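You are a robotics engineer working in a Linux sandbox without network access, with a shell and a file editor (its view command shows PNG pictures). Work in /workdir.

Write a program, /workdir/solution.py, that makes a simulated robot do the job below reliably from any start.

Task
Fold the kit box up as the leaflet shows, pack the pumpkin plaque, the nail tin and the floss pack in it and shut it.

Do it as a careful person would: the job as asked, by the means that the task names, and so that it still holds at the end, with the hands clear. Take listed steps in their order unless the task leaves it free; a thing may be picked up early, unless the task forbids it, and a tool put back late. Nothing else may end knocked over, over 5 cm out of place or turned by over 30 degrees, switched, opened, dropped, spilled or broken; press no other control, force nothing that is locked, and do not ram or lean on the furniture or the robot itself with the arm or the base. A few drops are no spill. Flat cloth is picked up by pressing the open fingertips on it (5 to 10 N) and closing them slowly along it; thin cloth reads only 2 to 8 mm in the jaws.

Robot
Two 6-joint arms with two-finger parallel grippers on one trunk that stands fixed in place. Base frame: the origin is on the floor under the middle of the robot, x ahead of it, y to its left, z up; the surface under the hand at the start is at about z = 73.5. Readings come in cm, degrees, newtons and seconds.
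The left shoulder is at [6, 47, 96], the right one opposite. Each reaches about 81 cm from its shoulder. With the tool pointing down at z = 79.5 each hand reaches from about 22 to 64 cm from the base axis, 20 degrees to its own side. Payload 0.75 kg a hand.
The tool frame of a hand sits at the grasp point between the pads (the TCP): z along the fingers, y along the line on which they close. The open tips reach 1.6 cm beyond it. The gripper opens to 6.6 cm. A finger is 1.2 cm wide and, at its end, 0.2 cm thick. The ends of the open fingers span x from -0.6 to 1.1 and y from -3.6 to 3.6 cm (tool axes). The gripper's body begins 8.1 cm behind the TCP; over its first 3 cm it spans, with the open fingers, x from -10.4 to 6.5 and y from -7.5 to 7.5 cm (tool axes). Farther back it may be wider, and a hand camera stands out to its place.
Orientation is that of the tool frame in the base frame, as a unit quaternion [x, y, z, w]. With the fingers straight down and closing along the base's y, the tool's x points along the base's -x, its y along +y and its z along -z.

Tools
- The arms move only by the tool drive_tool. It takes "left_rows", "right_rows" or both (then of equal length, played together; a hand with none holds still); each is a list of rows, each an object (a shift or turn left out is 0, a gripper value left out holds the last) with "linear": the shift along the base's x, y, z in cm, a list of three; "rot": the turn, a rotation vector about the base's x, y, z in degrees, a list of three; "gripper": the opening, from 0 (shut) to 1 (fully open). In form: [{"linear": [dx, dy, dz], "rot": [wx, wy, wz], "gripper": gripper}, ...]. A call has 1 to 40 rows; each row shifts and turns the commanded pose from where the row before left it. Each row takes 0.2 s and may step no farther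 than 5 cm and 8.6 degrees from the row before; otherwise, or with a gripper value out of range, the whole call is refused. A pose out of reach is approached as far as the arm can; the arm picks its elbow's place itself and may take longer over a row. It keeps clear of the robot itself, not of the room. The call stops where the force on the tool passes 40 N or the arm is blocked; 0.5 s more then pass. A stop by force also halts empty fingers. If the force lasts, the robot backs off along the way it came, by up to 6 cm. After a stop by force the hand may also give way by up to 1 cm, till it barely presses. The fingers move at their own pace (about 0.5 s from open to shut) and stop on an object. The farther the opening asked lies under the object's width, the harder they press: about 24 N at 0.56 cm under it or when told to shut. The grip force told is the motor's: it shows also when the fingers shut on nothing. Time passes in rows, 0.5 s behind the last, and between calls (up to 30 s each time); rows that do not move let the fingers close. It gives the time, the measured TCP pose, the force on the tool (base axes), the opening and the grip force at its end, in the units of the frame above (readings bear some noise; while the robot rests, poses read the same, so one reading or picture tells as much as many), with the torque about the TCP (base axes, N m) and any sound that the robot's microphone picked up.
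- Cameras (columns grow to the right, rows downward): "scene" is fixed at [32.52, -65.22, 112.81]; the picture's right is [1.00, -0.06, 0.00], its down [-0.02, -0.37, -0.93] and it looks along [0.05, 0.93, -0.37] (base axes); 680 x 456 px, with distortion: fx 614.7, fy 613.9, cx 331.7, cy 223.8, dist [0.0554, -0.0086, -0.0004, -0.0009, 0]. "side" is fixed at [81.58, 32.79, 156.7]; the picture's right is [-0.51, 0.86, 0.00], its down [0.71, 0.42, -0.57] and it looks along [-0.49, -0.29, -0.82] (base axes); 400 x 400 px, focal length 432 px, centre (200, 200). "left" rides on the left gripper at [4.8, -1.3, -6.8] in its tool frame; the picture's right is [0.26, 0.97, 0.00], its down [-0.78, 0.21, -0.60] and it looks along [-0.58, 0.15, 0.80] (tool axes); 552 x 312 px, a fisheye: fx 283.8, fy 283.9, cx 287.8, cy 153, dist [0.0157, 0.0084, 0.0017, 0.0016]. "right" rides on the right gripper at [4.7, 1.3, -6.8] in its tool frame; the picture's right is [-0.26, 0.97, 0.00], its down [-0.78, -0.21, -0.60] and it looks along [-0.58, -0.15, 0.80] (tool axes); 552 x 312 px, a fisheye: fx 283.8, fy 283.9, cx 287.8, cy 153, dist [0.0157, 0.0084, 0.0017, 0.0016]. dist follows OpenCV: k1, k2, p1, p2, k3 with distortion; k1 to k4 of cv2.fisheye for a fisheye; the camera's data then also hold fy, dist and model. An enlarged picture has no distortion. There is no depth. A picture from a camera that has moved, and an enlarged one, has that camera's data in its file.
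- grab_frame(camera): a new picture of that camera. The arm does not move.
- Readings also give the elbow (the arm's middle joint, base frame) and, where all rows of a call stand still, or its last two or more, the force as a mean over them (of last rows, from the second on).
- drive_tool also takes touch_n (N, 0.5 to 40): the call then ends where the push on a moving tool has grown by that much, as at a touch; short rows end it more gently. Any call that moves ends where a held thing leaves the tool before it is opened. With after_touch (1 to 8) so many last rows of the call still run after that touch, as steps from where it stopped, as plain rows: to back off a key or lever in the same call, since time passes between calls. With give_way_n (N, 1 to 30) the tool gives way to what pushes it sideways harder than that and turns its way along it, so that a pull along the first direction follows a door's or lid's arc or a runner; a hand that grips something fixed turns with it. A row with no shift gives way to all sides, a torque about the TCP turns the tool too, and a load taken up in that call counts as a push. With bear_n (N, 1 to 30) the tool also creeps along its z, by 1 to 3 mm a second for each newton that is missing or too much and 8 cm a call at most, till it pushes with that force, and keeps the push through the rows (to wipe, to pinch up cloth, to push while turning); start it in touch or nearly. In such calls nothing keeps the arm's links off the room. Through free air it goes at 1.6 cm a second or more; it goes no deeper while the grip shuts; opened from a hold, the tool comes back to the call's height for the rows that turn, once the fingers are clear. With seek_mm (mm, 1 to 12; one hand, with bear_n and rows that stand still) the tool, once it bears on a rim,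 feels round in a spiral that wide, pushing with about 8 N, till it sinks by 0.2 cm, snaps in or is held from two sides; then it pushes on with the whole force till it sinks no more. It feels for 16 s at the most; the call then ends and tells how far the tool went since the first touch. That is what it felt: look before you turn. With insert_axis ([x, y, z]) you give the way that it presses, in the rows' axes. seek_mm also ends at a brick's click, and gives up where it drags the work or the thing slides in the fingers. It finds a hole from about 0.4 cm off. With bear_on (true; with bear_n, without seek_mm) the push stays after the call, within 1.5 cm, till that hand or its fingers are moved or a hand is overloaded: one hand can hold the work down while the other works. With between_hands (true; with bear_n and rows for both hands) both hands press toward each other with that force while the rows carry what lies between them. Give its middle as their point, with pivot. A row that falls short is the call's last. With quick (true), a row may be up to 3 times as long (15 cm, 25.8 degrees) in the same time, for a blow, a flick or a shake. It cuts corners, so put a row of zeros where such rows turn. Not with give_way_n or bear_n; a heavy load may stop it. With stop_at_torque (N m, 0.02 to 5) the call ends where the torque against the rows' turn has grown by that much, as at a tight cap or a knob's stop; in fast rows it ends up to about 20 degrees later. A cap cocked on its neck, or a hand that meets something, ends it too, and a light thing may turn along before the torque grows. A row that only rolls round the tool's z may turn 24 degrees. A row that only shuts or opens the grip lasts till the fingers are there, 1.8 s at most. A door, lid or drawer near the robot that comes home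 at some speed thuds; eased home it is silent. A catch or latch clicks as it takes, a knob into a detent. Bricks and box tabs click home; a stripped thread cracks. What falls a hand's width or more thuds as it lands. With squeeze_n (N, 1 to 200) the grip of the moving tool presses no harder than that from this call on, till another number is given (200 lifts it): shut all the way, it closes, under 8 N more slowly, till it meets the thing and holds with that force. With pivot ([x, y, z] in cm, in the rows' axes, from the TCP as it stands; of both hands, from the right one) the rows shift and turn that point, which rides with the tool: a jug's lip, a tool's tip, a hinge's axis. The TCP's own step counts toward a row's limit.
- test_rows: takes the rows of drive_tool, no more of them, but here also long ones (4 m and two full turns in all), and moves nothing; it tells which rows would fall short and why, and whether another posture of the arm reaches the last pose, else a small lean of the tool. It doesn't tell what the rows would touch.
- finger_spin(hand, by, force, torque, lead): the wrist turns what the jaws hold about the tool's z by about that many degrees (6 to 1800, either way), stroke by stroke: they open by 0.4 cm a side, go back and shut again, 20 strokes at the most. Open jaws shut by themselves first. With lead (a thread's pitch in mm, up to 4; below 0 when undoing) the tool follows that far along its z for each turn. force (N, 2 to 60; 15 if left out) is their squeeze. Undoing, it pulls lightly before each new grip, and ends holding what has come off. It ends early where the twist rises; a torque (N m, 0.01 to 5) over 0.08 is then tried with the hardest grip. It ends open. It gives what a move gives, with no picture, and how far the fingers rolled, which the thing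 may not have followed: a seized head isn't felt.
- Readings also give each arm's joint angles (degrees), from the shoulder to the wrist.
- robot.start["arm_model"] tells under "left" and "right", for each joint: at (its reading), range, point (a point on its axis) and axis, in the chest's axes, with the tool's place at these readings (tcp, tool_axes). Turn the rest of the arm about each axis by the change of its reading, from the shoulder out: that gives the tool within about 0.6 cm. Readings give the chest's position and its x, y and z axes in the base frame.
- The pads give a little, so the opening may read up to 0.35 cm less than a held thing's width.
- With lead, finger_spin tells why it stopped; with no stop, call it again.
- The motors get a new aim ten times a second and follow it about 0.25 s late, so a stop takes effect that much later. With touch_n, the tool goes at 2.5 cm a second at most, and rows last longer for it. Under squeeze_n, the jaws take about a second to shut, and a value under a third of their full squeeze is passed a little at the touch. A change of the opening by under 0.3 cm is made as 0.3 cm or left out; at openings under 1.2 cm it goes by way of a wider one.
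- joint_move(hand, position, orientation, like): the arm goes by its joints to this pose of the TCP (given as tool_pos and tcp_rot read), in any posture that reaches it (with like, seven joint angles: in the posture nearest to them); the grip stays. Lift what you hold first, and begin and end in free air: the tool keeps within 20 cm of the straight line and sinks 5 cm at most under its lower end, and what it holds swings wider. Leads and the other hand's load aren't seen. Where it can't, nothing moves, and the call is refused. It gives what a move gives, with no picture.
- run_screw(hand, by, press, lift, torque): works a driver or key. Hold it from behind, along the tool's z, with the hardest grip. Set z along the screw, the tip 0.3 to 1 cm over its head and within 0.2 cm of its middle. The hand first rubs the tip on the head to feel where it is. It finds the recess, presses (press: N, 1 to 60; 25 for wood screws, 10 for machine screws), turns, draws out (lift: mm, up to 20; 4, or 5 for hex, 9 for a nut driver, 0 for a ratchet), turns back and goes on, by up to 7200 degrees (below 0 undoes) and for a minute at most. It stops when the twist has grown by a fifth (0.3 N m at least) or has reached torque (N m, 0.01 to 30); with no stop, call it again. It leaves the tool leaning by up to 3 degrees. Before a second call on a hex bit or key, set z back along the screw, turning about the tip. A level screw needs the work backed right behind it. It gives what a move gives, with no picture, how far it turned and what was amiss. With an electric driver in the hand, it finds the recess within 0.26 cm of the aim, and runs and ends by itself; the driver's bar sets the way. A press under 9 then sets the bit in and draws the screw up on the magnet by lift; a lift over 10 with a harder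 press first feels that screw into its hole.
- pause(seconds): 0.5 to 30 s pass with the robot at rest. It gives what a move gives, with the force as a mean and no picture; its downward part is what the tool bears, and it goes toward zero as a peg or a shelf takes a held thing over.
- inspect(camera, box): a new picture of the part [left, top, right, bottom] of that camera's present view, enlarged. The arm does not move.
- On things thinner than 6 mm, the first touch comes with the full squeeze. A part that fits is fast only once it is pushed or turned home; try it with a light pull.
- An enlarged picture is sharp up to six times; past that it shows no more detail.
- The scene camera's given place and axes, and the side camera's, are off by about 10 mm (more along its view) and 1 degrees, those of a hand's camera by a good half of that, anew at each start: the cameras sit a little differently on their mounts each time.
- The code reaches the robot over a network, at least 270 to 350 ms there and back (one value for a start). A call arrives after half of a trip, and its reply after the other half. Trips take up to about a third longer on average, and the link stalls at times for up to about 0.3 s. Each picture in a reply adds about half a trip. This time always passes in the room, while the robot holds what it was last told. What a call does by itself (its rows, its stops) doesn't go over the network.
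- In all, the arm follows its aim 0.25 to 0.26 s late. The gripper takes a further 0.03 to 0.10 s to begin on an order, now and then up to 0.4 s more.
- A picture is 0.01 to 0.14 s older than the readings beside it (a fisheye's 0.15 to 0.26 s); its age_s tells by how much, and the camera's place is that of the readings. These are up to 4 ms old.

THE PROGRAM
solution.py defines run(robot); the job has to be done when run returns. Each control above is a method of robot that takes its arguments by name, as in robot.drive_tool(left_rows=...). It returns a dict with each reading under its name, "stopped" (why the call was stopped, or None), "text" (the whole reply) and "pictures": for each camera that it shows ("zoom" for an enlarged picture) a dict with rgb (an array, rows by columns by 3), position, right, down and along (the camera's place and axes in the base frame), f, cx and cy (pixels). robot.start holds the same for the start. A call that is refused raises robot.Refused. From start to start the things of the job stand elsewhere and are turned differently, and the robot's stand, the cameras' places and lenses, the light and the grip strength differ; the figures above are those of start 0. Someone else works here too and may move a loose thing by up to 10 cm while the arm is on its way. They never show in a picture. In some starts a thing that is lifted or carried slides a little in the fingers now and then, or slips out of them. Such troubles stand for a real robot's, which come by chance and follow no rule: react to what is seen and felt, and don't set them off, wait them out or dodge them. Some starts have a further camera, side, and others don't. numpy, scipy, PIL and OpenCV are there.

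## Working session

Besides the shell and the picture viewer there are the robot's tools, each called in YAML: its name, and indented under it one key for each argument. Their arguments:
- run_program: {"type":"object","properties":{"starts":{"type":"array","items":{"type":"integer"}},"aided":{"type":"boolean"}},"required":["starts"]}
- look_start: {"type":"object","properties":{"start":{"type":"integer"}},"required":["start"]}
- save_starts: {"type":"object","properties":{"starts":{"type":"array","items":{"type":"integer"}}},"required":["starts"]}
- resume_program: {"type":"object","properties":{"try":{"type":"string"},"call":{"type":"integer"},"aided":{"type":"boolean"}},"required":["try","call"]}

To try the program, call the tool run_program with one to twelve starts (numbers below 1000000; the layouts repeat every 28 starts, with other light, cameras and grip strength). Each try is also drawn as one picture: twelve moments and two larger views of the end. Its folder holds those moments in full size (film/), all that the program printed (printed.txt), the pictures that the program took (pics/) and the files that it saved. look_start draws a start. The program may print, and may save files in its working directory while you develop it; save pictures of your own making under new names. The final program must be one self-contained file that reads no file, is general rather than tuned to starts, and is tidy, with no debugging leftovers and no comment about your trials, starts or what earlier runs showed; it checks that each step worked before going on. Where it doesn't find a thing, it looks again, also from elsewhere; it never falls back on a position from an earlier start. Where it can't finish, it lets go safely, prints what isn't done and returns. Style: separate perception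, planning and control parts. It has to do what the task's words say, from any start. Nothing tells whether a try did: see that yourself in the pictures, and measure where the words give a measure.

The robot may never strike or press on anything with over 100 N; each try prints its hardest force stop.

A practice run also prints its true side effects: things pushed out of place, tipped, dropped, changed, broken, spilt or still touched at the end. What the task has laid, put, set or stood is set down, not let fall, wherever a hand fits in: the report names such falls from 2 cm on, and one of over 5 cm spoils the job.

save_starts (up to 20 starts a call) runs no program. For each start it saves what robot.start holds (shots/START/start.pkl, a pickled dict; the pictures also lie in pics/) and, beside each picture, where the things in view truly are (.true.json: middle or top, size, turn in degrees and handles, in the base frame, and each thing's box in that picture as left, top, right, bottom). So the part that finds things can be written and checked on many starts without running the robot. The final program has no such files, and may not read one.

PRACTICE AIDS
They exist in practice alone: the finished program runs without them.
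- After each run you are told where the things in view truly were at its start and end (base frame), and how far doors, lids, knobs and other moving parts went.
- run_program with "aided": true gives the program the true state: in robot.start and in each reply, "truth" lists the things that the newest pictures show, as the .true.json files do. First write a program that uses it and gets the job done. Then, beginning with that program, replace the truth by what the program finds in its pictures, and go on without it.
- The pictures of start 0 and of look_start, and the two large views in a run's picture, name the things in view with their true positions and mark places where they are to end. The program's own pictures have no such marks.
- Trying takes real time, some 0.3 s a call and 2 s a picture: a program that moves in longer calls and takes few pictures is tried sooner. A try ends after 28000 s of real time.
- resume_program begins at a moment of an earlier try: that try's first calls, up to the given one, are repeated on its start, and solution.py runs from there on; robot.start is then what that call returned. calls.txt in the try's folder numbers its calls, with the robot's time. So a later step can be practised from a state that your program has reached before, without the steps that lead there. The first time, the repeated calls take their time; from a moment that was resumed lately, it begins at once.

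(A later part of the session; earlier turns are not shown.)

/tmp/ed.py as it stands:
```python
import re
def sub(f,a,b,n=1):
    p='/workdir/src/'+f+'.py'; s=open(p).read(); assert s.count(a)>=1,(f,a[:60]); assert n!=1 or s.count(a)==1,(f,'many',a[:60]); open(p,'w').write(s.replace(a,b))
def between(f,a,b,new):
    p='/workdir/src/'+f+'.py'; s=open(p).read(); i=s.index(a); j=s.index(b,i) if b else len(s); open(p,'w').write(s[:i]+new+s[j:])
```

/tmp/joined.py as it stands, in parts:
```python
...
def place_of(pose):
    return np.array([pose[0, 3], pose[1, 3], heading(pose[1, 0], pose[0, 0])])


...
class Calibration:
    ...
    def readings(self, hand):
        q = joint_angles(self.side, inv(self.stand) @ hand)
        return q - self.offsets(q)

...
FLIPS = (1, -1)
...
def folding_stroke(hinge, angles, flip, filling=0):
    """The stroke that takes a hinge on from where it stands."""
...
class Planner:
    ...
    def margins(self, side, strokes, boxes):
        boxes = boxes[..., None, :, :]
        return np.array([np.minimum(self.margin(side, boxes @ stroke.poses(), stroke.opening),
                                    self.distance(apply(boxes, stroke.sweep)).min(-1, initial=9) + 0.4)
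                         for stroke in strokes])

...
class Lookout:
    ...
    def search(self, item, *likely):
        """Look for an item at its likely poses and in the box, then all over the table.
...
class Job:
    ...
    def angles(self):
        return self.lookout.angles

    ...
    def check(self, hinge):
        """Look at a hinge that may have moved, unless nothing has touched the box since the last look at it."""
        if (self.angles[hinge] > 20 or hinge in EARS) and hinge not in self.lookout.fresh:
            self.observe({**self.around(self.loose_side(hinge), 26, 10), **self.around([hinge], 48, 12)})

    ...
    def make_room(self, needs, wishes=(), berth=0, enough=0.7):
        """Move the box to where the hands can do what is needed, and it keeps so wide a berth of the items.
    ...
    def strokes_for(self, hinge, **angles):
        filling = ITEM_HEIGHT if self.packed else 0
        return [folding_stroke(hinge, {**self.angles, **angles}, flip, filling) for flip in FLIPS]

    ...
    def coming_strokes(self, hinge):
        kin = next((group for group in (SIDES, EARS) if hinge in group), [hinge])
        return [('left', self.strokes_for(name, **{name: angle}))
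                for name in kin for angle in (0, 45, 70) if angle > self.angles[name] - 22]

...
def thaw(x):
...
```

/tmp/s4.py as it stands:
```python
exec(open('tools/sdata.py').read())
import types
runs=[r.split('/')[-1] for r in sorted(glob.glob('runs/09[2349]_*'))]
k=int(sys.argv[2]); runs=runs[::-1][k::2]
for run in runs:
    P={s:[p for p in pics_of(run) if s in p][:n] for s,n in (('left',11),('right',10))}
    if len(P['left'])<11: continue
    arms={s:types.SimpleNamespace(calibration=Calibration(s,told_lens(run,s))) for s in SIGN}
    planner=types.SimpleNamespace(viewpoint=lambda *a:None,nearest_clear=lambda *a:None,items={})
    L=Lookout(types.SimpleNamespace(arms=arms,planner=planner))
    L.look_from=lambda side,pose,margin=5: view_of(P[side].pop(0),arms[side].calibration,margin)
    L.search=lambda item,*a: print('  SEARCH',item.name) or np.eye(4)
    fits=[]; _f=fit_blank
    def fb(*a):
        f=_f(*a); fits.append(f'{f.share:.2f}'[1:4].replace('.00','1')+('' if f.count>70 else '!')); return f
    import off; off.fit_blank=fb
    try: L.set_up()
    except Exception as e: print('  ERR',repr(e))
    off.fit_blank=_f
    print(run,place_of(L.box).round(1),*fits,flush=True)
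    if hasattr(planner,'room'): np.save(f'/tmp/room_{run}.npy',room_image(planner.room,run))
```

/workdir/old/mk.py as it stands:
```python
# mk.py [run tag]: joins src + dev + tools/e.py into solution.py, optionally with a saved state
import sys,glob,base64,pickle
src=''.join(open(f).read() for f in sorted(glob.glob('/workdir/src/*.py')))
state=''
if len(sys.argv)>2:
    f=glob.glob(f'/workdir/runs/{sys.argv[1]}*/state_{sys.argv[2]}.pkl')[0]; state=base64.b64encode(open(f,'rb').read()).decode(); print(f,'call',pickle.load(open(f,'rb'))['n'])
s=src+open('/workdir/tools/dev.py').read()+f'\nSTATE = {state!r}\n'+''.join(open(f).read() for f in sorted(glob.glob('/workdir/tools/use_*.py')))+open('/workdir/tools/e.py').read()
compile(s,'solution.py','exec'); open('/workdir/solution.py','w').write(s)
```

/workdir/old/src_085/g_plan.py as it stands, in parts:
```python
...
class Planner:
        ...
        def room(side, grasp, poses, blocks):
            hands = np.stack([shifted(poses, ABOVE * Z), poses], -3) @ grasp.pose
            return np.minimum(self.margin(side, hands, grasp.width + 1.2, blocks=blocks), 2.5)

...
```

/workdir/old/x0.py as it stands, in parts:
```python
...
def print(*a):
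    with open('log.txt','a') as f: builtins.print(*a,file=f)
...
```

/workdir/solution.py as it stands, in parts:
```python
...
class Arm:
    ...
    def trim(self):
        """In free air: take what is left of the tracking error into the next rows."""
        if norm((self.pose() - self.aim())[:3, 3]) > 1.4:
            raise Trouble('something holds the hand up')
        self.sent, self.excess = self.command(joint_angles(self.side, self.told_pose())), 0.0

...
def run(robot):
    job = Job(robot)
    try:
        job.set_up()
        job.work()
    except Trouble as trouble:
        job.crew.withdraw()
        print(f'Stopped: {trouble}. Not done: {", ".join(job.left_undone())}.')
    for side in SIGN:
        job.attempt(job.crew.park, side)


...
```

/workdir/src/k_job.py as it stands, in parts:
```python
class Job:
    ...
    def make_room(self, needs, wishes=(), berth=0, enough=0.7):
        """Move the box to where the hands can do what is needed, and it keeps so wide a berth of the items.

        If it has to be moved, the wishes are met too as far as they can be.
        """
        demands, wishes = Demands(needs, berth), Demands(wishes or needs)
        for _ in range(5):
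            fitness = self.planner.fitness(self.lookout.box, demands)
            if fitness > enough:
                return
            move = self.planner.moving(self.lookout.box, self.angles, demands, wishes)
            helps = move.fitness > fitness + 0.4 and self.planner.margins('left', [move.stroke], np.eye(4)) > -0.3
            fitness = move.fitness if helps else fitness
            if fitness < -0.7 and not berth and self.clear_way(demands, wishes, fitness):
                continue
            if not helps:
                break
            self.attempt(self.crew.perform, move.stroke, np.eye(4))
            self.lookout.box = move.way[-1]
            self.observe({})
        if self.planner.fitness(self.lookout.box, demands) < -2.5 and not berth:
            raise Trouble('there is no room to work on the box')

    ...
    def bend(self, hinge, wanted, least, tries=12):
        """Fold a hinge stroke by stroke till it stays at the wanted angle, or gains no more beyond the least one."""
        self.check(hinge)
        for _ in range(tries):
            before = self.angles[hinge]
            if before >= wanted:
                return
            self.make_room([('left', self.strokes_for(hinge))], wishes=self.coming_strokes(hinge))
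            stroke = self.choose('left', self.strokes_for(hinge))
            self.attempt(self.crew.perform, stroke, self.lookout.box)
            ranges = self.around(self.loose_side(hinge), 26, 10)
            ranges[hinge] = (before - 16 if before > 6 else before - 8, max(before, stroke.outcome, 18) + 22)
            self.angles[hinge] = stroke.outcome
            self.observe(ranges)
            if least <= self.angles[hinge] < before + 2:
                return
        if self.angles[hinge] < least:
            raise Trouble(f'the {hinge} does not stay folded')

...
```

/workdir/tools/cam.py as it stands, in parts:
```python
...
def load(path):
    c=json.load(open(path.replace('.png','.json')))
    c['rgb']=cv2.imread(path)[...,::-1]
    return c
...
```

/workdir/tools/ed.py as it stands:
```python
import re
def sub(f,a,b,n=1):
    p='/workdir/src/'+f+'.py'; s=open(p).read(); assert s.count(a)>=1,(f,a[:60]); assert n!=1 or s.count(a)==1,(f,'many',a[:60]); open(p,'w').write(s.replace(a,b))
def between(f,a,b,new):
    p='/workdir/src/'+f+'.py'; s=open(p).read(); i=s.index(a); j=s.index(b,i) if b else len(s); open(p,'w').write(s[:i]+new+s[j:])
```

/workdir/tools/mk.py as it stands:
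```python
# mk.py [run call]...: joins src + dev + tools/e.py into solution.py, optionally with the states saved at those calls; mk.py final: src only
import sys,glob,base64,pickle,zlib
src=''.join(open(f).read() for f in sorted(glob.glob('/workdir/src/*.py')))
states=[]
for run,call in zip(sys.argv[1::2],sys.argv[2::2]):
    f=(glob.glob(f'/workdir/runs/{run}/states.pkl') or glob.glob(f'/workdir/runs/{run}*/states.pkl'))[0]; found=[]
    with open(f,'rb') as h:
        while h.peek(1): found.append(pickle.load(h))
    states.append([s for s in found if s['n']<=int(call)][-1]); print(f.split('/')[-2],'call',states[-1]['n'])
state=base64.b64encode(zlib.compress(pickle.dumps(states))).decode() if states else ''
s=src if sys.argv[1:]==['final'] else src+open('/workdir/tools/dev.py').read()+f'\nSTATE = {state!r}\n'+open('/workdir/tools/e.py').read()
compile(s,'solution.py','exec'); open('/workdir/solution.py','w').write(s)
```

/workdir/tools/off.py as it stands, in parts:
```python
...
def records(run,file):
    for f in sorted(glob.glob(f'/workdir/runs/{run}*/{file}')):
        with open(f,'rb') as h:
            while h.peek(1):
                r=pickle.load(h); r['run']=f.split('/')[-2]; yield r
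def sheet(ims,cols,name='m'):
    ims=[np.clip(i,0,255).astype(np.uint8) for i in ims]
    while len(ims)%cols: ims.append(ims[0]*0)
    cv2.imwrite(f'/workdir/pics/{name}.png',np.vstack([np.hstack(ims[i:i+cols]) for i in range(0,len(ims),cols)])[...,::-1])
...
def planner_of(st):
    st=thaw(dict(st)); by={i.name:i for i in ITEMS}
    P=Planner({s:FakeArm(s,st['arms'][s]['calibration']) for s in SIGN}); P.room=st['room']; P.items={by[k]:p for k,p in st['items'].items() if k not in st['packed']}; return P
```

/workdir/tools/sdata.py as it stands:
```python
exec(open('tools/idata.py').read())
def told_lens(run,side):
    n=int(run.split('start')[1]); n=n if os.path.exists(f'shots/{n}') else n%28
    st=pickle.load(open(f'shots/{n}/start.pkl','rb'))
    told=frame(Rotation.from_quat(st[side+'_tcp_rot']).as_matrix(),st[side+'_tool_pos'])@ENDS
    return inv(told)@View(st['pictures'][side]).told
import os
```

```bash
cd /workdir && cat src/g_plan.py
```

```text
# ---------------------------------------------------------------- routes, viewpoints and places
# What a place of the box must allow: for each need (a side and strokes) one of its strokes, and so much room from
# the items' middles.
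Demands = namedtuple('Demands', 'needs berth', defaults=(0,))
# A stroke (base frame) that moves the box, the poses by which the box goes, and the fitness of the last one.
Move = namedtuple('Move', 'stroke way fitness')


def lowest_point(poses):
    balls = hand_balls(OPEN)
    return (apply(poses[..., None, :, :], balls[:, :3])[..., 2] - balls[:, 3]).min(-1)


def bulk_of(boxes):
    """The block that the open box fills."""
    return boxes @ frame(origin=(0, 11.9, 5.4)), np.array([8.0, 19.9, 5.4])


def cheapest_ways(start, toll):
    """On a grid with a toll for each cell: the cost of getting to each cell, and a function that gives the way."""
    moves = grid(*[(-1, 0, 1)] * 3)
    lengths, cost = norm(moves, axis=-1), np.full(toll.shape, 1e6)
    cost[start] = 0
    for _ in range(sum(toll.shape)):
        cost = np.minimum(cost, ndimage.grey_erosion(cost, structure=-lengths, mode='constant', cval=1e6) + toll)

    def way_to(goal):
        way = [goal]
        while way[-1] != start:
            around = np.clip(way[-1] + moves.reshape(-1, 3).astype(int), 0, np.array(toll.shape) - 1)
            total = cost[tuple(around.T)] + np.where(np.all(around == way[-1], 1), np.inf, lengths.ravel())
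            way.append(tuple(around[total.argmin()]))
        return way[::-1]

    return cost, way_to


class Planner:
    """Plans for the arms as they stand, among the room's obstacles and the items on the table."""
    PLACES = (24, 50, 1.5), (0, 36, 2), (-40, 85, 8)
    TOLLS = (-3, 0, 0.5, 1, 1.5), (900, 70, 14, 2, 0)
    SPOTS = np.array([spot for spot in itertools.product(range(24, 59, 2), range(-12, 31, 2), range(0, 360, 30))
                      if sum(spot[:2]) > 24])
    ATTITUDES = np.array([downward(yaw) @ turn(Y, pitch) @ turn(X, roll)
                          for yaw in range(0, 360, 30) for pitch in (0, 20, 38) for roll in (-20, 0, 20)])

    def __init__(self, arms):
        self.arms, self.room, self.items = arms, Room(), {}

    def blocks(self, besides=None):
        return [(pose, item.half) for item, pose in self.items.items() if item is not besides]

    def distance(self, points, blocks=None):
        blocks = self.blocks() if blocks is None else blocks
        return np.min([self.room.distance(points)] + [block_distance(*block, points) for block in blocks], 0)

    def margin(self, side, poses, opening=OPEN, least_bend=20, blocks=None):
        """The least room that an arm has to spare on the way through these poses (the last axis of poses)."""
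        q, balls = self.arms[side].calibration.readings(poses), hand_balls(opening)
        clearance = self.distance(apply(poses[..., None, :, :], balls[:, :3]), blocks) - balls[:, 3]
        wraps = np.any(np.abs(np.diff(q, axis=-2)) > 180, (-1, -2))
        return np.minimum(leeway(side, q, least_bend), clearance.min(-1)).min(-1) - 20 * wraps

    def route(self, side, goal, floor):
        """Poses by which the hand rises over the floor's height, swings over by its joints and comes down."""
        calibration, routes = self.arms[side].calibration, []
        ends = calibration.readings(np.array([self.arms[side].aim(), goal]))

        def raised(q, height, by_shoulder):
            poses = calibration.hand(q)
            rise = np.maximum(height - lowest_point(poses), 0)[:, None]
            if by_shoulder:
                lever = norm((poses[:, :3, 3] - shoulder(side))[:, :2], axis=1, keepdims=True)
                return q - np.degrees(rise / lever) * np.eye(6)[1]
            q = calibration.readings(shifted(poses, rise * Z))
            return q + np.maximum(25 - q[:, 2:3], 0) * (0, -0.5, 1, 0, -0.5, 0)

        heights = np.linspace(floor, max(floor, TABLE + TALLEST + 2), 4)
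        for height, by_shoulder in itertools.product(heights, (False, True)):
            slopes = [raised(ends, level, by_shoulder) for level in (height - 12, height - 8, height - 4)]
            across = raised(np.linspace(*raised(ends, height, by_shoulder), 11), height, by_shoulder)
            q = np.vstack([[pair[0] for pair in slopes], across, [pair[1] for pair in slopes[::-1]], ends[1:]])
            way = calibration.hand(q[np.r_[np.abs(np.diff(q, axis=0)).max(1) > 0.1, True]])
            room = self.margin(side, way[1:-1], least_bend=0) if len(way) > 2 else 1
            routes.append((min(room, 0.5) - 0.005 * height - 0.1 * by_shoulder, [*way[:-1], goal]))
        return max(routes, key=lambda route: route[0])[1]

    # ------------------------------------------------------------ where to look from
    def viewpoint(self, side, target, axes, distance):
        """The hand's poses with these axes from which its camera sees the target so far away, clear of the fingers."""
        ahead = apply(self.arms[side].calibration.lens, distance * unit(np.array([0, -0.15, 1])))
        return frame(axes, target - axes @ ahead)

    def nearest_clear(self, side, pose):
        """This pose, drawn toward the free air in front of the shoulder as far as is needed."""
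        free = np.array([31, -30 * SIGN[side], TABLE + TALLEST + 3])
        poses = shifted(pose, np.linspace(0, 1, 30)[:, None] * (free - pose[:3, 3]))
        return poses[np.minimum(self.margin(side, poses[:, None], least_bend=10), 1).argmax()]

    def outlook(self, side, target, distance, floor, taken, doubt):
        """A pose to look at the target from, apart from the views taken; doubt rates a view that might be had."""
        arm = self.arms[side]
        poses = np.vstack([self.viewpoint(side, target, self.ATTITUDES, distance + more) for more in (0, 7)])
        cameras, q = poses @ arm.calibration.lens, arm.calibration.readings(poses)
        lacks = [0.5 - self.margin(side, poses[:, None], least_bend=12), floor - lowest_point(poses)]
        lacks += [1 - norm((cameras - view.camera)[:, :3, 3], axis=1) / 14 for view in taken]
        cost = 30 * np.maximum(lacks, 0).sum(0) + np.abs(q - arm.q).max(1) / 150 + np.maximum(45 - q[:, 2], 0) / 5
        cost[len(self.ATTITUDES):] += 1
        return poses[min(np.argsort(cost)[:45], key=lambda n: cost[n] + doubt(arm.view.seen_from(cameras[n])))]

    # ------------------------------------------------------------ where to have the box
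    def margins(self, side, strokes, boxes):
        boxes = boxes[..., None, :, :]
        return np.array([np.minimum(self.margin(side, boxes @ stroke.poses(), stroke.opening),
                                    self.distance(apply(boxes, stroke.sweep)).min(-1, initial=9) + 0.4)
                         for stroke in strokes])

    def best(self, side, strokes, box):
        return strokes[self.margins(side, strokes, box).argmax()]

    def clearance(self, boxes, angles):
        """The room round the box at these poses."""
        return self.distance(apply(boxes[..., None, :, :], border_points(angles)[::5])).min(-1)

    def fitness(self, boxes, demands):
        """The least margin with which the demands are met at these poses of the box."""
        margins = [self.margins(side, strokes, boxes).max(0) for side, strokes in demands.needs]
        if demands.berth:
            margins += [block_distance(*bulk_of(boxes), pose[:3, 3]) - demands.berth + 2
                        for pose in self.items.values()]
        return np.min(margins, 0)

    def moving(self, box, angles, demands, wishes):
        """The move by which the left hand takes the box to a fit place.

        The box is led by a standing panel, a side rather than a wing, or else slid without turning.
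        """
        handles = SIDES + WINGS if angles['back'] + angles['lid'] < 10 else SIDES
        grips = [(hauling, face_grasp(name, angles, flip, tilt), 1.5 * (name in WINGS)) for name in handles
                 if 48 < angles[name] < 110 for flip in FLIPS for tilt in (0, -25, 25)]
        grips += [(sliding, frame(downward(yaw), (0, 1.5, FLOOR)), 1) for yaw in (0, 90, 180, 270)]
        places = grid(*[now + step * np.arange(min((low - now) // step, 0), max((high - now) // step, 0) + 1)
                        for now, (low, high, step) in zip(place_of(box), self.PLACES)])
        boxes, plans = lying(places, BOX_LEVEL), []
        start = np.unravel_index(norm(places - place_of(box), axis=-1).argmin(), places.shape[:3])
        fitness, tight = self.fitness(boxes, demands), np.interp(self.clearance(boxes, angles), *self.TOLLS)
        wished = np.clip(self.fitness(boxes, wishes), -3, 2)
        worth = np.minimum(fitness, 2.2) + 0.1 * np.minimum(fitness, 6) + 0.5 * wished
        escape = cheapest_ways(start, tight)[0][tight < tight.min() + 15].min()
        for kind, grip, dislike in grips:
            short = np.interp(self.margin('left', (boxes @ grip)[..., None, :, :]), (-5, 0, 0.7), (1000, 28, 0))
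            turning = (kind is sliding) * np.abs(places[..., 2] - places[start][2])
            cost, way_to = cheapest_ways(start, tight + short + 100 * turning)
            cost = np.maximum(cost - escape, tight)
            merit = worth - 0.03 * cost - 0.07 * short[start] - 0.5 * grip[2, 2] - 0.02 * norm(grip[:2, 3]) - dislike
            goal = np.unravel_index(merit.argmax(), merit.shape)
            plans.append((merit[goal], kind, grip, way_to(goal)))
        _, kind, grip, way = max(plans, key=lambda plan: plan[0])
        poses = boxes[tuple(np.transpose(way))]
        return Move(kind(list(poses @ grip)), poses, fitness[way[-1]])

    def without_items(self):
        planner = copy.copy(self)
        planner.items = {}
        return planner

    def claimed(self, move, angles, demands):
        """Points (x, y) that the box passes in this move, and that the hands come down near after it."""
        points, balls = [apply(move.way[:, None], border_points(angles)[::5]).reshape(-1, 3)], hand_balls(OPEN)
        for side, strokes in demands.needs:
            centres = apply((move.way[-1] @ self.best(side, strokes, move.way[-1]).poses())[:, None], balls[:, :3])
            points.append(centres[centres[..., 2] - balls[:, 3] < ITEM_TOP + 1])
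        return KDTree(np.vstack(points)[:, :2])

    # ------------------------------------------------------------ how to get an item to its slot
    def grasp_margin(self, side, grasp, poses, blocks):
        hands = np.stack([shifted(poses, ABOVE * Z), poses], -3) @ grasp.pose
        return np.minimum(self.margin(side, hands, grasp.width + 1.2, blocks=blocks), 2.5)

    def deliveries(self, item, poses, box, blocks):
        """The hauls that would take the item from these poses straight to its slot."""
        hauls = []
        for side, grasp in itertools.product(SIGN, grasps(item, (0, 180), [0])):
            taking = self.grasp_margin(side, grasp, poses, blocks)
            hauls += [Haul(np.minimum(taking, self.grasp_margin(side, grasp, goal, [])), side, grasp, goal)
                      for goal in box @ item.slot @ frame(turn(Z, [0, 180]))]
        return hauls

    def relay(self, item, box, claimed=None):
        """The haul to a spot on the table from which the item can be packed, or that is clear of the claimed points."""
        source, spots, around = self.items[item], lying(self.SPOTS, ITEM_TOP), self.blocks(item) + [bulk_of(box)]
        if claimed is None:
            worth = np.max([haul.margin for haul in self.deliveries(item, spots, box, around)], 0)
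        else:
            worth = claimed.query(self.SPOTS[:, :2])[0] - ITEM_RADIUS
        worth = np.minimum(worth, self.distance(apply(spots[:, None], item.top - Z), around).min(1) - 1)
        worth = np.minimum(worth, 2.5) - 0.01 * norm((spots - source)[:, :3, 3], axis=1)
        takes = [(self.grasp_margin(side, grasp, source, around) - 0.02 * heading(np.abs(grasp.pose[:2, 2]).sum(), 1)
                  - 0.3 * (grasp.width > 2 * item.half[1] + 0.1), side, grasp)
                 for side in SIGN for grasp in grasps(item, item.grips, (0, -15, 15, -28, 28, -40, 40))]
        relays = []
        for margin, side, grasp in sorted(takes, key=lambda take: -take[0])[:6]:
            margins = np.minimum(worth, self.grasp_margin(side, grasp, spots, around))
            relays.append(Haul(min(margin, margins.max()), side, grasp, spots[margins.argmax()]))
        return max(relays, key=lambda haul: haul.margin)

    def haul(self, item, box):
        """The item's next move: into its slot if a hand can do that, else to a spot from which one can."""
        inside = room_inside(item, inv(box) @ self.items[item]) > -2
        blocks = self.blocks(item) + [bulk_of(box)] * (not inside)
        direct = max(self.deliveries(item, self.items[item], box, blocks), key=lambda haul: haul.margin)
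        if direct.margin > 0.2 or inside:
            return direct
        return max(direct, self.relay(item, box), key=lambda haul: haul.margin)
```

```bash
cd /workdir && cat > /tmp/s5.py <<'EOF'
for st in records('099_start80','states.pkl'):
    if st['n'] in (768,798,862,873,751):
        P=planner_of(st); st=thaw(dict(st)); box=st['box']
        print(st['n'],place_of(box).round(1),{k:place_of(p).round(0) for k,p in st['items'].items()})
        for flip in FLIPS:
            s=folding_stroke('right wing',st['angles'],flip)
            q=P.arms['left'].calibration.readings(box@np.array([w.pose for w in s.work]))
            print('  ',flip,why(P,'left',s,box),P.margins('left',[s],box),q[0].round(),q[8].round(),q[-1].round())
EOF
tools/py /tmp/s5.py; cat src/b_robot.py; sed -n 765,778p runs/099_start80/calls.txt; ls runs/099_start80
```

```text
873 [34.5  9.2 16.3] {'pumpkin plaque': array([49.,  1., 43.]), 'nail tin': array([27., -3., -2.]), 'floss pack': array([46., 10.,  0.])}
   1 clear 2.0(p6 b9) joint 0.3(p4 q5) body 0.3 [-19.71] [ 28.  23. 127.  -3.  30. 134.] [  49.   20.  142.  -87.   29. -125.] [  46.   20.  141.  -74.   23. -139.]
   -1 clear 2.0(p6 b8) joint 0.5(p4 q5) body 0.5 [0.45] [ 29.  24. 126.  -3.  31. -45.] [ 49.  21. 141. -85.  29.  53.] [ 47.  20. 140. -72.  23.  39.]


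# ---------------------------------------------------------------- the arms
# A hand's pose is that of the frame between the fingers' ends, with the tool's axes.
SIGN = {'left': -1, 'right': 1}
UPPER_ARM, UPPER_BEND, FOREARM, WRIST_TO_TCP = 30.59, 11.23, 30.0, 20.0
BEAM_EDGE, BEAM_TOP, BEAM_BOTTOM, FOOT_RADIUS = 17.0, 82.5, 77.5, 11.0
ENDS = frame(origin=(0.36, 0, 1.41))
OPEN = 6.6


def shoulder(side):
    return np.array([6.0, -47.0 * SIGN[side], 96.0])


def links(side, q):
    """Axes of the six joints, a point on each, and the hand's pose."""
    s, top, q = SIGN[side], shoulder(side), np.moveaxis(q, -1, 0)
    swing = turn(Z, s * q[0])
    forearm = swing @ turn(Y, q[1] + q[2])
    rolled = forearm @ turn(Z, s * q[3])
    hand = rolled @ turn(Y, q[4]) @ turn(Z, s * q[5])
    elbow = top + (swing @ turn(Y, q[1] + UPPER_BEND))[..., 2] * UPPER_ARM
    wrist = elbow + forearm[..., 2] * FOREARM
    axes = [s * Z, swing[..., 1], swing[..., 1], s * forearm[..., 2], rolled[..., 1], s * hand[..., 2]]
    return axes, [top, top, elbow, wrist, wrist, wrist], frame(hand, wrist + hand[..., 2] * WRIST_TO_TCP) @ ENDS


def joint_angles(side, hand):
    """The joints for a pose of the hand; beyond reach, those of the stretched arm."""
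    s = SIGN[side]
    x, y, z = np.moveaxis(apply(hand @ inv(ENDS), -WRIST_TO_TCP * Z) - shoulder(side), -1, 0)
    span, swing, slant = np.sqrt(x * x + y * y + z * z), heading(y, x), heading(np.hypot(x, y), z)
    rise, drop = (np.degrees(np.arccos(np.clip((a * a + span * span - b * b) / (2 * a * span), -1, 1)))
                  for a, b in ((UPPER_ARM, FOREARM), (FOREARM, UPPER_ARM)))
    rest = turn(Y, -slant - drop) @ turn(Z, -swing) @ hand[..., :3, :3]
    roll, spin = heading(rest[..., 1, 2], rest[..., 0, 2]), heading(rest[..., 2, 1], -rest[..., 2, 0])
    bend = np.degrees(np.arccos(np.clip(rest[..., 2, 2], -1, 1)))
    return np.stack([s * swing, slant - rise - UPPER_BEND, rise + drop + UPPER_BEND, s * roll, bend, s * spin], -1)


def within_ranges(side, q):
    """These joint angles, brought within their ranges by tilting the hand about its end."""
    low, high = np.array([(-173, -102, 14, -173, -103, -173), (173, 68.8, 176, 173, 124.5, 173)])
    goal = links(side, q)[2][:3, 3]
    for _ in range(4 * np.any((q < low) | (q > high))):
        q = np.clip(q, low, high)
        axes, points, hand = links(side, q)
        levers = np.cross(axes, hand[:3, 3] - points) * ((q > low) & (q < high))[:, None]
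        q = q + np.degrees(levers @ np.linalg.solve(levers.T @ levers + 20 * np.eye(3), goal - hand[:3, 3]))
    return np.clip(q, low, high)


def sag(q, shoulder_give, elbow_give):
    """How far the arm's weight bends its joints, from what they give with the arm stretched out."""
    forearm = sin(q[..., 1] + q[..., 2])
    whole = (UPPER_ARM * sin(q[..., 1] + UPPER_BEND) + FOREARM * forearm) / 50
    return np.stack([shoulder_give * whole, elbow_give * forearm], -1) @ np.eye(6)[1:3]


def downward(yaw=0.0, lean=0.0, toward=0.0):
    """The hand's axes: fingers down and closing along y turned by yaw, then leant, the wrist toward that heading."""
    return turn(turn(Z, toward)[..., 1], lean) @ turn(Z, yaw) @ np.diag([-1.0, 1, -1])


def both_sides(balls):
    return np.array([(x, s * y, z, radius) for x, y, z, radius in balls for s in ((-1, 1) if y else (1,))])


def hand_balls(opening):
    """Balls (x, y, z, radius) that hold the hand's outermost parts."""
    y = opening / 2
    return both_sides([(0, y + 0.2, -0.4, 0.4), (0, y + 0.8, -2, 0.8), (-0.3, y + 1.4, -4.5, 1.4),
                       (-0.4, y + 2.1, -8, 2.2), (0, 5.8, -11.4, 2.0), (-8.8, 0, -12, 2.6), (4.6, 0.7, -9.4, 2.2),
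                       (0, 0, -15, 4.2), (0, 0, -21.4, 4.5)])


GUARDED_BALLS = both_sides([(-0.2, 3.2, -2.7, 2.5), (-0.2, 3.3, -7.0, 3.8), (-0.3, 4.3, -10.3, 4.3),
                            (-9.4, 1.1, -12.1, 3.2), (-6.0, 0, -13.0, 3.0), (4.6, 1.1, -9.4, 2.4),
                            (2.9, 0, -13.2, 3.4)])


def leeway(side, q, least_bend):
    """About how many cm the arm is from its joints' ends, its singular poses and the room kept round the robot."""
    centres = apply(links(side, q)[2][..., None, :, :], GUARDED_BALLS[:, :3])
    ahead, above = centres[..., 0] - BEAM_EDGE, centres[..., 2] - BEAM_TOP
    beam = np.hypot(np.maximum(ahead, 0), np.maximum(above, 0)) + np.minimum(np.maximum(ahead, above), 0)
    foot = norm((centres - shoulder(side))[..., :2], axis=-1) - FOOT_RADIUS
    joints = np.minimum(q - (-170, -100, 26, -160, least_bend, -170), (170, 68, 172, 160, 122, 170) - q) / 4
    return np.minimum(joints.min(-1), (np.minimum(beam, foot) - GUARDED_BALLS[:, 3]).min(-1) - 0.6)


def finger_hull(sign, opening):
    depth = np.linspace(0, 8.5, 7)[:, None]
    edges = [((-0.5, 0, 0), (-0.36, 0.06, -1)), ((0.5, 0, 0), (0.25, 0.06, -1)),
             ((-0.5, 0.2, 0), (-0.36, 0.5, -1)), ((0.5, 0.2, 0), (0.25, 0.5, -1))]
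    return (np.vstack([start + depth * way for start, way in edges]) + Y * opening / 2) * (1, sign, 1)


def finger_outline():
    """Points on the open fingers' outline near their ends, as the hand's camera sees it, and its direction there."""
    depth, across = np.linspace(0.3, 2.5, 8)[:, None], np.linspace(-0.3, 0.3, 4)[:, None]
    far, near = np.array([-0.35, 0.095, -1]), np.array([0.197, 0.45, -1])
    points = np.vstack([depth * far - 0.485 * X, across * X, depth * near + (0.485, 0.2, 0)]) + 3.26 * Y
    ways = np.vstack([0 * depth - far, 0 * across + X, 0 * depth + near])
    return np.vstack([points, points * (1, -1, 1)]), np.vstack([ways, ways * (-1, 1, -1)])
765 2340.9 s drive_tool
766 2343.2 s drive_tool
767 2348.8 s drive_tool
768 2349.3 s grab_frame
769 2360.7 s drive_tool
770 2363.0 s drive_tool
771 2364.9 s drive_tool
772 2365.9 s drive_tool
773 2369.1 s drive_tool
774 2372.8 s drive_tool
775 2374.7 s drive_tool
776 2376.4 s drive_tool
777 2378.4 s drive_tool
778 2379.5 s joint_move
calls.txt
film
film.png
finds.pkl
log.txt
pics
printed.txt
solution.py
states.pkl
views.pkl
```

```bash
cd /workdir && PYTHONPATH=tools python3 - <<'EOF'
from ed import *
sub('k_job','''            if fitness < -0.7 and not berth and''','''            if fitness < enough - 1.4 and not berth and''')
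sub('k_job','''        """Fold a hinge stroke by stroke till it stays at the wanted angle, or gains no more beyond the least one."""
        self.check(hinge)
''','''        """Fold a hinge stroke by stroke till it stays at the wanted angle, or gains no more beyond the least one.

        After a stroke that gained nothing, the hand is given more room.
        """
        self.check(hinge)
        stalled = False
''')
sub('k_job','''            self.make_room([('left', self.strokes_for(hinge))], wishes=self.coming_strokes(hinge))
''','''            needs = [('left', self.strokes_for(hinge))]
            self.make_room(needs, self.coming_strokes(hinge), enough=2.1 if stalled else 0.7)
''')
sub('k_job','''            if least <= self.angles[hinge] < before + 2:
                return
''','''            stalled = self.angles[hinge] < before + 2
            if stalled and self.angles[hinge] >= least:
                return
''')
EOF
sleep 420; cat /tmp/o0 /tmp/o1; grep -h "LAG\|MOVED" runs/099_*/log.txt | awk '{print $2}' | sort | uniq -c; grep -h " find " runs/099_*/log.txt | awk '{print $3,$NF}' | sort | awk '{a[$1]=a[$1]" "$2} END{for(k in a) print k, substr(a[k],1,60), "...", substr(a[k],length(a[k])-60)}'
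```

```text
099_start99 [33.  15.2 72.6] .99 1 1 1 1 1 .99 .99 1 .96 1 1 .99
099_start97 [31.9 22.6 53.9] .97 1 .99 1 1 1 .99 1 1 1 .99 .99 1
099_start90 [34.5 17.  38.2] 1 .99 .99 .99 1 .98 .99 1 .99 .99 1 1 1
099_start85 [31.3 17.9 11.2] .95 1 .98 .97 .99 .99 1 1 1 .99 1 1 .99
099_start80 [ 29.5  25.  -17.8] 1 .99 1 1 .99 1 .98 .90 1 1 1 1 1
099_start104 [26.6 13.5 17.9] .81 1 1 .99 1 .95 .99 1 1 .99 .99 1 1
094_start78 [ 28.2  17.8 -24.8] 1 1 1 .97 .95 1 1 .94 1 1 .94 .99 .93
094_start76 [26.6 13.4 18. ] .82 1 1 .99 .99 .97 .99 .98 1 1 1 1 1
094_start73 [ 34.1  16.7 -23.9] 1 1 1 1 1 .99 1 1 1 1 .99 1 .99
094_start70 [ 26.9   7.8 -10.6] .94 1 .99 1 1 1 1 .97 1 1 .89 1 .95
094_start67 [ 27.1  13.2 -18.6] 1 .99 .95 .95 .92 .99 .82 .81 .94 .96 .83 .96 .99
094_start59 [31.2 12.4  8.2] .96 1 .98 .97 1 .99 1 1 1 1 1 1 .99
093_start52 [ 29.5  25.  -17.7] 1 .96 1 1 1 1 .98 .91 1 1 1 1 .97
099_start98 [ 26.9   7.8 -10.7] .96 1 1 1 1 .99 1 1! .92 1 .99 1 .88 .99
  ERR IndexError('pop from empty list')
099_start92 [28.3  8.8 44.3] .93 .47! .99 .48! 1 .50! .99 .52! .98 .51! 1 .51!
099_start87 [31.2 12.4  8.2] .95 1 .98 .98 1 1 1 1 1 1 1 1 1
099_start84 [44.6 12.5 -6.4] 1 1 .99 1 1 .99 1 1 1 1 .96 1 1
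099_start79 [ 33.9  17.  -16.6] 1 1 1 1 .99 1 .99 .99 1 1 .97 1 .99
099_start102 [38.7 17.9 -2.7] 1 1 .99 1 1 .99 1 .98 1 .99 .98 1 1
094_start77 [ 34.7   8.1 -15. ] 1 1 .99 .99 .99 .96 .99 .99 1 1 .97 1 1
094_start75 [39.4  6.8 36.3] 1 1 .99 .99 1 .99 1 1 1 1 1 1 .99
094_start72 [35.8 11.3  5. ] 1 1 .99 1 .99 .99 .99 1 1 .99 1 1 1
094_start68 [ 37.5   5.7 -12.3] 1 1 .99 1 1 .99 1 1 1 1 .96 1 1
094_start64 [28.3  8.8 44.2] .94 1 1 1 1 1 1 1 .94 .98 .95 .95 .99
094_start56 [44.6 12.5 -6.6] 1 1 .99 1 1 .99 1 1 1 1 .96 1 1
093_start46 [38.7 17.9 -2.7] 1 1 .99 1 1 .99 1 .99 1 .99 .96 1 1
093_start41 [31.9 22.7 54. ] .97 1 .99 .95 1 1 .99 1 1 1 .99 1 .99
     63 LAG
    112 MOVED
pumpkin  0.66 0.67 0.67 0.77 0.80 0.80 0.81 0.83 0.83 0.83 0.84 0.84 ... 9 0.89 0.89 0.89 0.89 0.89 0.89 0.89 0.90 0.91 0.91 0.91 None
floss  0.55 0.56 0.57 0.62 0.71 0.80 0.80 0.81 0.82 0.83 0.84 0.84 ... 4 0.94 0.94 0.94 0.94 0.95 0.95 0.95 0.95 0.96 0.96 None None
nail  0.57 0.59 0.64 0.65 0.68 0.68 0.68 0.72 0.72 0.74 0.74 0.76 ... 9 0.90 0.92 0.92 0.92 0.93 0.93 0.93 0.94 0.94 0.94 0.95 None
```

```bash
cd /workdir && grep -h "LAG" runs/099_*/log.txt | python3 -c "
import sys,re,numpy as np
v=sorted(round(float(np.linalg.norm([float(x) for x in re.search(r'\[(.*?)\]',l)[1].split()])),2) for l in sys.stdin); print(v[-12:])"; grep " find " runs/099_*/log.txt | awk '$NF=="None" || $NF<0.7' | cut -c10-; cat > /tmp/s6.py <<'EOF'
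ims=[np.load(f)[::2,::2] for f in sorted(glob.glob('/tmp/room_099*.npy'))]
sheet([np.load(f)[40:440,40:] for f in sorted(glob.glob('/tmp/room_099*.npy'))],6)
EOF
tools/py /tmp/s6.py; pkill -f s4.py; OMP_NUM_THREADS=1 timeout 550 tools/py tools/dry.py 37 | tail -5
```

```text
[1.03, 1.05, 1.06, 1.07, 1.08, 1.1, 1.1, 1.12, 1.12, 1.27, 1.35, 1.5]
start102/log.txt:806 find nail tin [0.0 0.2 0.7] 0.65
start104/log.txt:797 find floss pack [0.1 -0.1 0.1] 0.62
start79/log.txt:810 find floss pack [0.1 -0.2 -1.5] 0.56
start80/log.txt:958 find pumpkin plaque [-0.2 0.0 -1.3] 0.66
start80/log.txt:989 find nail tin [-0.0 0.1 1.7] 0.68
start84/log.txt:792 find nail tin [-0.1 0.0 -0.7] 0.68
start85/log.txt:726 find pumpkin plaque [-0.3 -0.2 2.8] 0.67
start85/log.txt:771 find nail tin [-0.2 -0.1 2.8] 0.64
start85/log.txt:812 find floss pack None 
start85/log.txt:814 find floss pack None 
start85/log.txt:818 find floss pack [0.4 0.1 -0.2] 0.57
start87/log.txt:782 find nail tin [-0.2 -0.3 -0.2] 0.57
start97/log.txt:824 find pumpkin plaque None 
start97/log.txt:828 find pumpkin plaque [-0.3 0.1 2.0] 0.67
start97/log.txt:859 find nail tin [0.1 0.0 -1.0] 0.68
start98/log.txt:763 find nail tin None 
start98/log.txt:765 find nail tin [-0.0 0.3 -0.3] 0.59
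start98/log.txt:811 find floss pack [0.1 -0.1 -0.3] 0.55
37 [33,17,0]l4.6 [40,21,40]l2.6 [40,23,-8]l2.6 CREASE 2.2 2.3 FRONT 3.3 2.2 [37,21,0]l4.6 [42,13,32]l3.0 [48,7,32]l3.0 R1.8>[36  2] [46,15,24]l5.8 L2.5>[45 26] R2.5>[30 -4] L2.5>[45 19] R2.2>[34 -2] L2.5>[50 22] [46,23,24]l6.7 LID 4.4 3.5 LID 5.2 3.5 [42,13,0] 49
```

```bash
cd /workdir && python3 - <<'EOF'
import glob,re,numpy as np
for f in glob.glob('runs/099_*/log.txt'):
    L=open(f).read().split('\n')
    for i,l in enumerate(L):
        if ' LAG ' in l:
            v=np.linalg.norm([float(x) for x in re.search(r'\[(.*?)\]',l)[1].split()])
            if v>0.95: print(f[9:-8],round(v,2),l,'||',L[i+1][:70])
EOF
sed -n 84,104p runs/099_start97/log.txt | cut -c1-150
```

```text
start99 1.27 176 LAG left [0.4 -0.5 1.1] [0.7 -2.5 -0.8] || 184 MOVED left 0.26 [27.3 10.4 101.3 27.5 77.1 17.0]
start99 1.12 240 LAG left [-0.1 -0.5 1.0] [0.6 -1.2 0.4] || 247 press14 m4.2 ls=82/83 lfe=29/28 ^57 e [-0.0 -0.1 -0.3] 0.82/240/9 
start99 0.96 546 LAG left [0.5 -0.2 0.8] [0.7 -0.2 0.9] || 561 STOP stopped in row 10 (left hand): the held thing left the tool; 
start90 1.35 162 LAG left [0.5 -0.6 1.1] [0.8 -2.1 -1.9] || 170 press21 m5.9 ls=74/75 ^140 e [0.1 0.1 -0.2] 0.92/313/61
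start104 1.05 588 LAG left [0.5 0.2 0.9] [0.5 -0.1 0.8] || 597 hoist3 m3.7 rw=24/24 ^44 e [0.2 0.1 -0.0] 0.89/278/16
start97 1.06 234 LAG left [0.4 -0.4 0.9] [0.6 -0.5 1.2] || 243 MOVED left 0.31 [33.7 36.9 59.7 0.1 80.9 -148.6]
start97 1.5 446 LAG left [0.5 -0.2 1.4] [0.4 -0.9 1.4] || 446 WITHDRAW Trouble('something holds the hand up')
start98 0.97 71 LAG left [0.2 -0.3 0.9] [0.5 -0.7 1.1] || 77 STOP stopped in row 10 (left hand): the held thing left the tool; t
start102 1.08 136 LAG left [0.7 -0.2 0.8] [1.8 -3.3 -1.1] || 142 lead5 m0.9 e [0.1 -0.1 -0.3] 0.97/306/99
start102 1.07 207 LAG left [0.1 -0.7 0.8] [2.9 -2.2 -1.6] || 211 STOP stopped in row 8 (left hand): the held thing left the tool; t
start102 1.1 258 LAG left [0.5 -0.4 0.9] [0.4 -0.7 1.4] || 267 hoist3 m3.0 in=33/34 ^70 e [-0.0 -0.1 -0.2] 0.95/448/50
start79 1.02 109 LAG left [0.4 -0.5 0.8] [3.0 -1.7 -1.2] || 113 STOP stopped in row 9 (left hand): the held thing left the tool; t
start79 1.12 242 LAG left [0.4 -0.3 1.0] [0.7 -0.4 0.8] || 248 STOP stopped in row 11 (left hand): the held thing left the tool; 
start79 0.99 258 LAG left [0.3 -0.3 0.9] [-1.2 2.0 1.3] || 265 press14 m6.5 ls=84/84 lfe=25/24 ^50 e [-0.1 -0.2 0.3] 0.95/321/6 O
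start85 0.98 701 LAG left [0.4 0.0 0.9] [0.6 0.2 1.1] || 710 hoist3 m3.8 fl=47/46 ^91 e [0.2 -0.3 -0.4] 0.89/290/25 OFF lw94/74
start84 1.03 169 LAG left [0.4 -0.3 0.9] [1.1 -0.6 1.0] || 178 hoist3 m4.8 rs=52/54 ^104 e [0.0 0.1 -0.7] 0.89/243/84
start84 1.1 620 LAG left [0.2 -0.6 0.9] [1.8 -2.4 -0.3] || 628 press19 m2.0 lw=61/62 ^120 e [-0.3 0.0 -0.2] 0.83/303/36
437 TRACE
438    l [0.0 -0.0 7.3] F -0 1 1 | w6.6 | [-0.0 0.0 0.0]
439    l [0.0 -0.1 2.7] F -0 1 -0 | w6.6 | [-0.0 0.0 0.0]
440    l [0.0 -0.2 0.6] F -1 3 2 | w6.6 | [-0.0 0.0 0.0]
441    l [0.0 -0.2 0.6] F -0 2 2 | w5.7 | [0.0 -0.1 1.0]
442    l [0.1 -0.3 7.0] F -4 -4 1 | w5.7 | [21.4 17.2 -93.0]
443    l [0.1 -0.2 3.0] F 0 1 2 | w5.7 | [21.2 17.2 -93.0]
444 STOP stopped in row 5 (left hand): the force on the tool changed by as much as was asked; the commanded pose now li
445    l [0.0 -0.2 7.9] F 1 -8 -2 | w5.7 | [0.3 -0.2 1.0]
446    l [0.1 -0.2 4.2] F -0 -1 1 | w5.7 | [0.2 -0.4 1.0]
446 LAG left [0.5 -0.2 1.4] [0.4 -0.9 1.4]
446 WITHDRAW Trouble('something holds the hand up')
447    l [-0.1 -0.2 4.6] F 1 -6 -2 | w6.6 | [0.3 -0.4 0.0]
448    l [-0.2 0.7 8.4] F 2 -6 -1 | w6.6 | [0.3 -0.4 0.0]
451 find floss pack [-0.1 0.1 1.0] 0.83
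451 place [40.0 15.3 87.7] -> [34.0 11.3 7.7] -7.5 -> -0.1 -0.1 items 3
458 MOVED left 0.29 [58.0 27.4 77.3 -10.4 89.8 -33.1]
458 lead16 m4.5 e [0.0 0.0 0.6] 0.84/272/99 OFF lbe78/70
458 place [33.9 11.0 9.6] -> [35.4 9.0 1.6] -0.5 -> -0.1 -0.1 items 3
461 right e [0.0 0.0 0.5] 0.70/261/99 OFF lbe78/70
464 left e [0.0 0.1 0.6] 0.76/282/99 OFF lbe78/70
```

```bash
cd /workdir && PYTHONPATH=tools python3 - <<'EOF'
from ed import *
sub('h_ctrl','[:3, 3]) > 1.4:','[:3, 3]) > 1.7:')
sub('k_job','    except Trouble as trouble:\n        job.crew','    except (Trouble, ValueError) as trouble:\n        job.crew')
EOF
python3 tools/mk.py final; wc solution.py; awk 'length>120' solution.py | wc -l; python3 -m pyflakes solution.py 2>&1 | head; sed -n 1,40p solution.py
```

```text
  2308  14267 117245 solution.py
0
python3.13: No module named pyflakes
"""Fold the kit box up, pack the pumpkin plaque, the nail tin and the floss pack in it, and shut it.

Lengths are in cm, angles in degrees, forces in N. The parts, in order: geometry, perception, planning,
control, and the job that ties them together.
"""
import contextlib
import copy
import itertools
import re
from collections import namedtuple

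import cv2
import numpy as np
from numpy.linalg import inv, norm
from scipy import ndimage
from scipy.spatial import KDTree
from scipy.spatial.transform import Rotation

# ================================================================ geometry
X, Y, Z = np.eye(3)
TABLE = 73.5


def cos(degrees):
    return np.cos(np.radians(degrees))


def sin(degrees):
    return np.sin(np.radians(degrees))


def heading(y, x):
    return np.degrees(np.arctan2(y, x))


def unit(vectors):
    return vectors / (norm(vectors, axis=-1, keepdims=True) + 1e-12)


def turn(axis, degrees):
```

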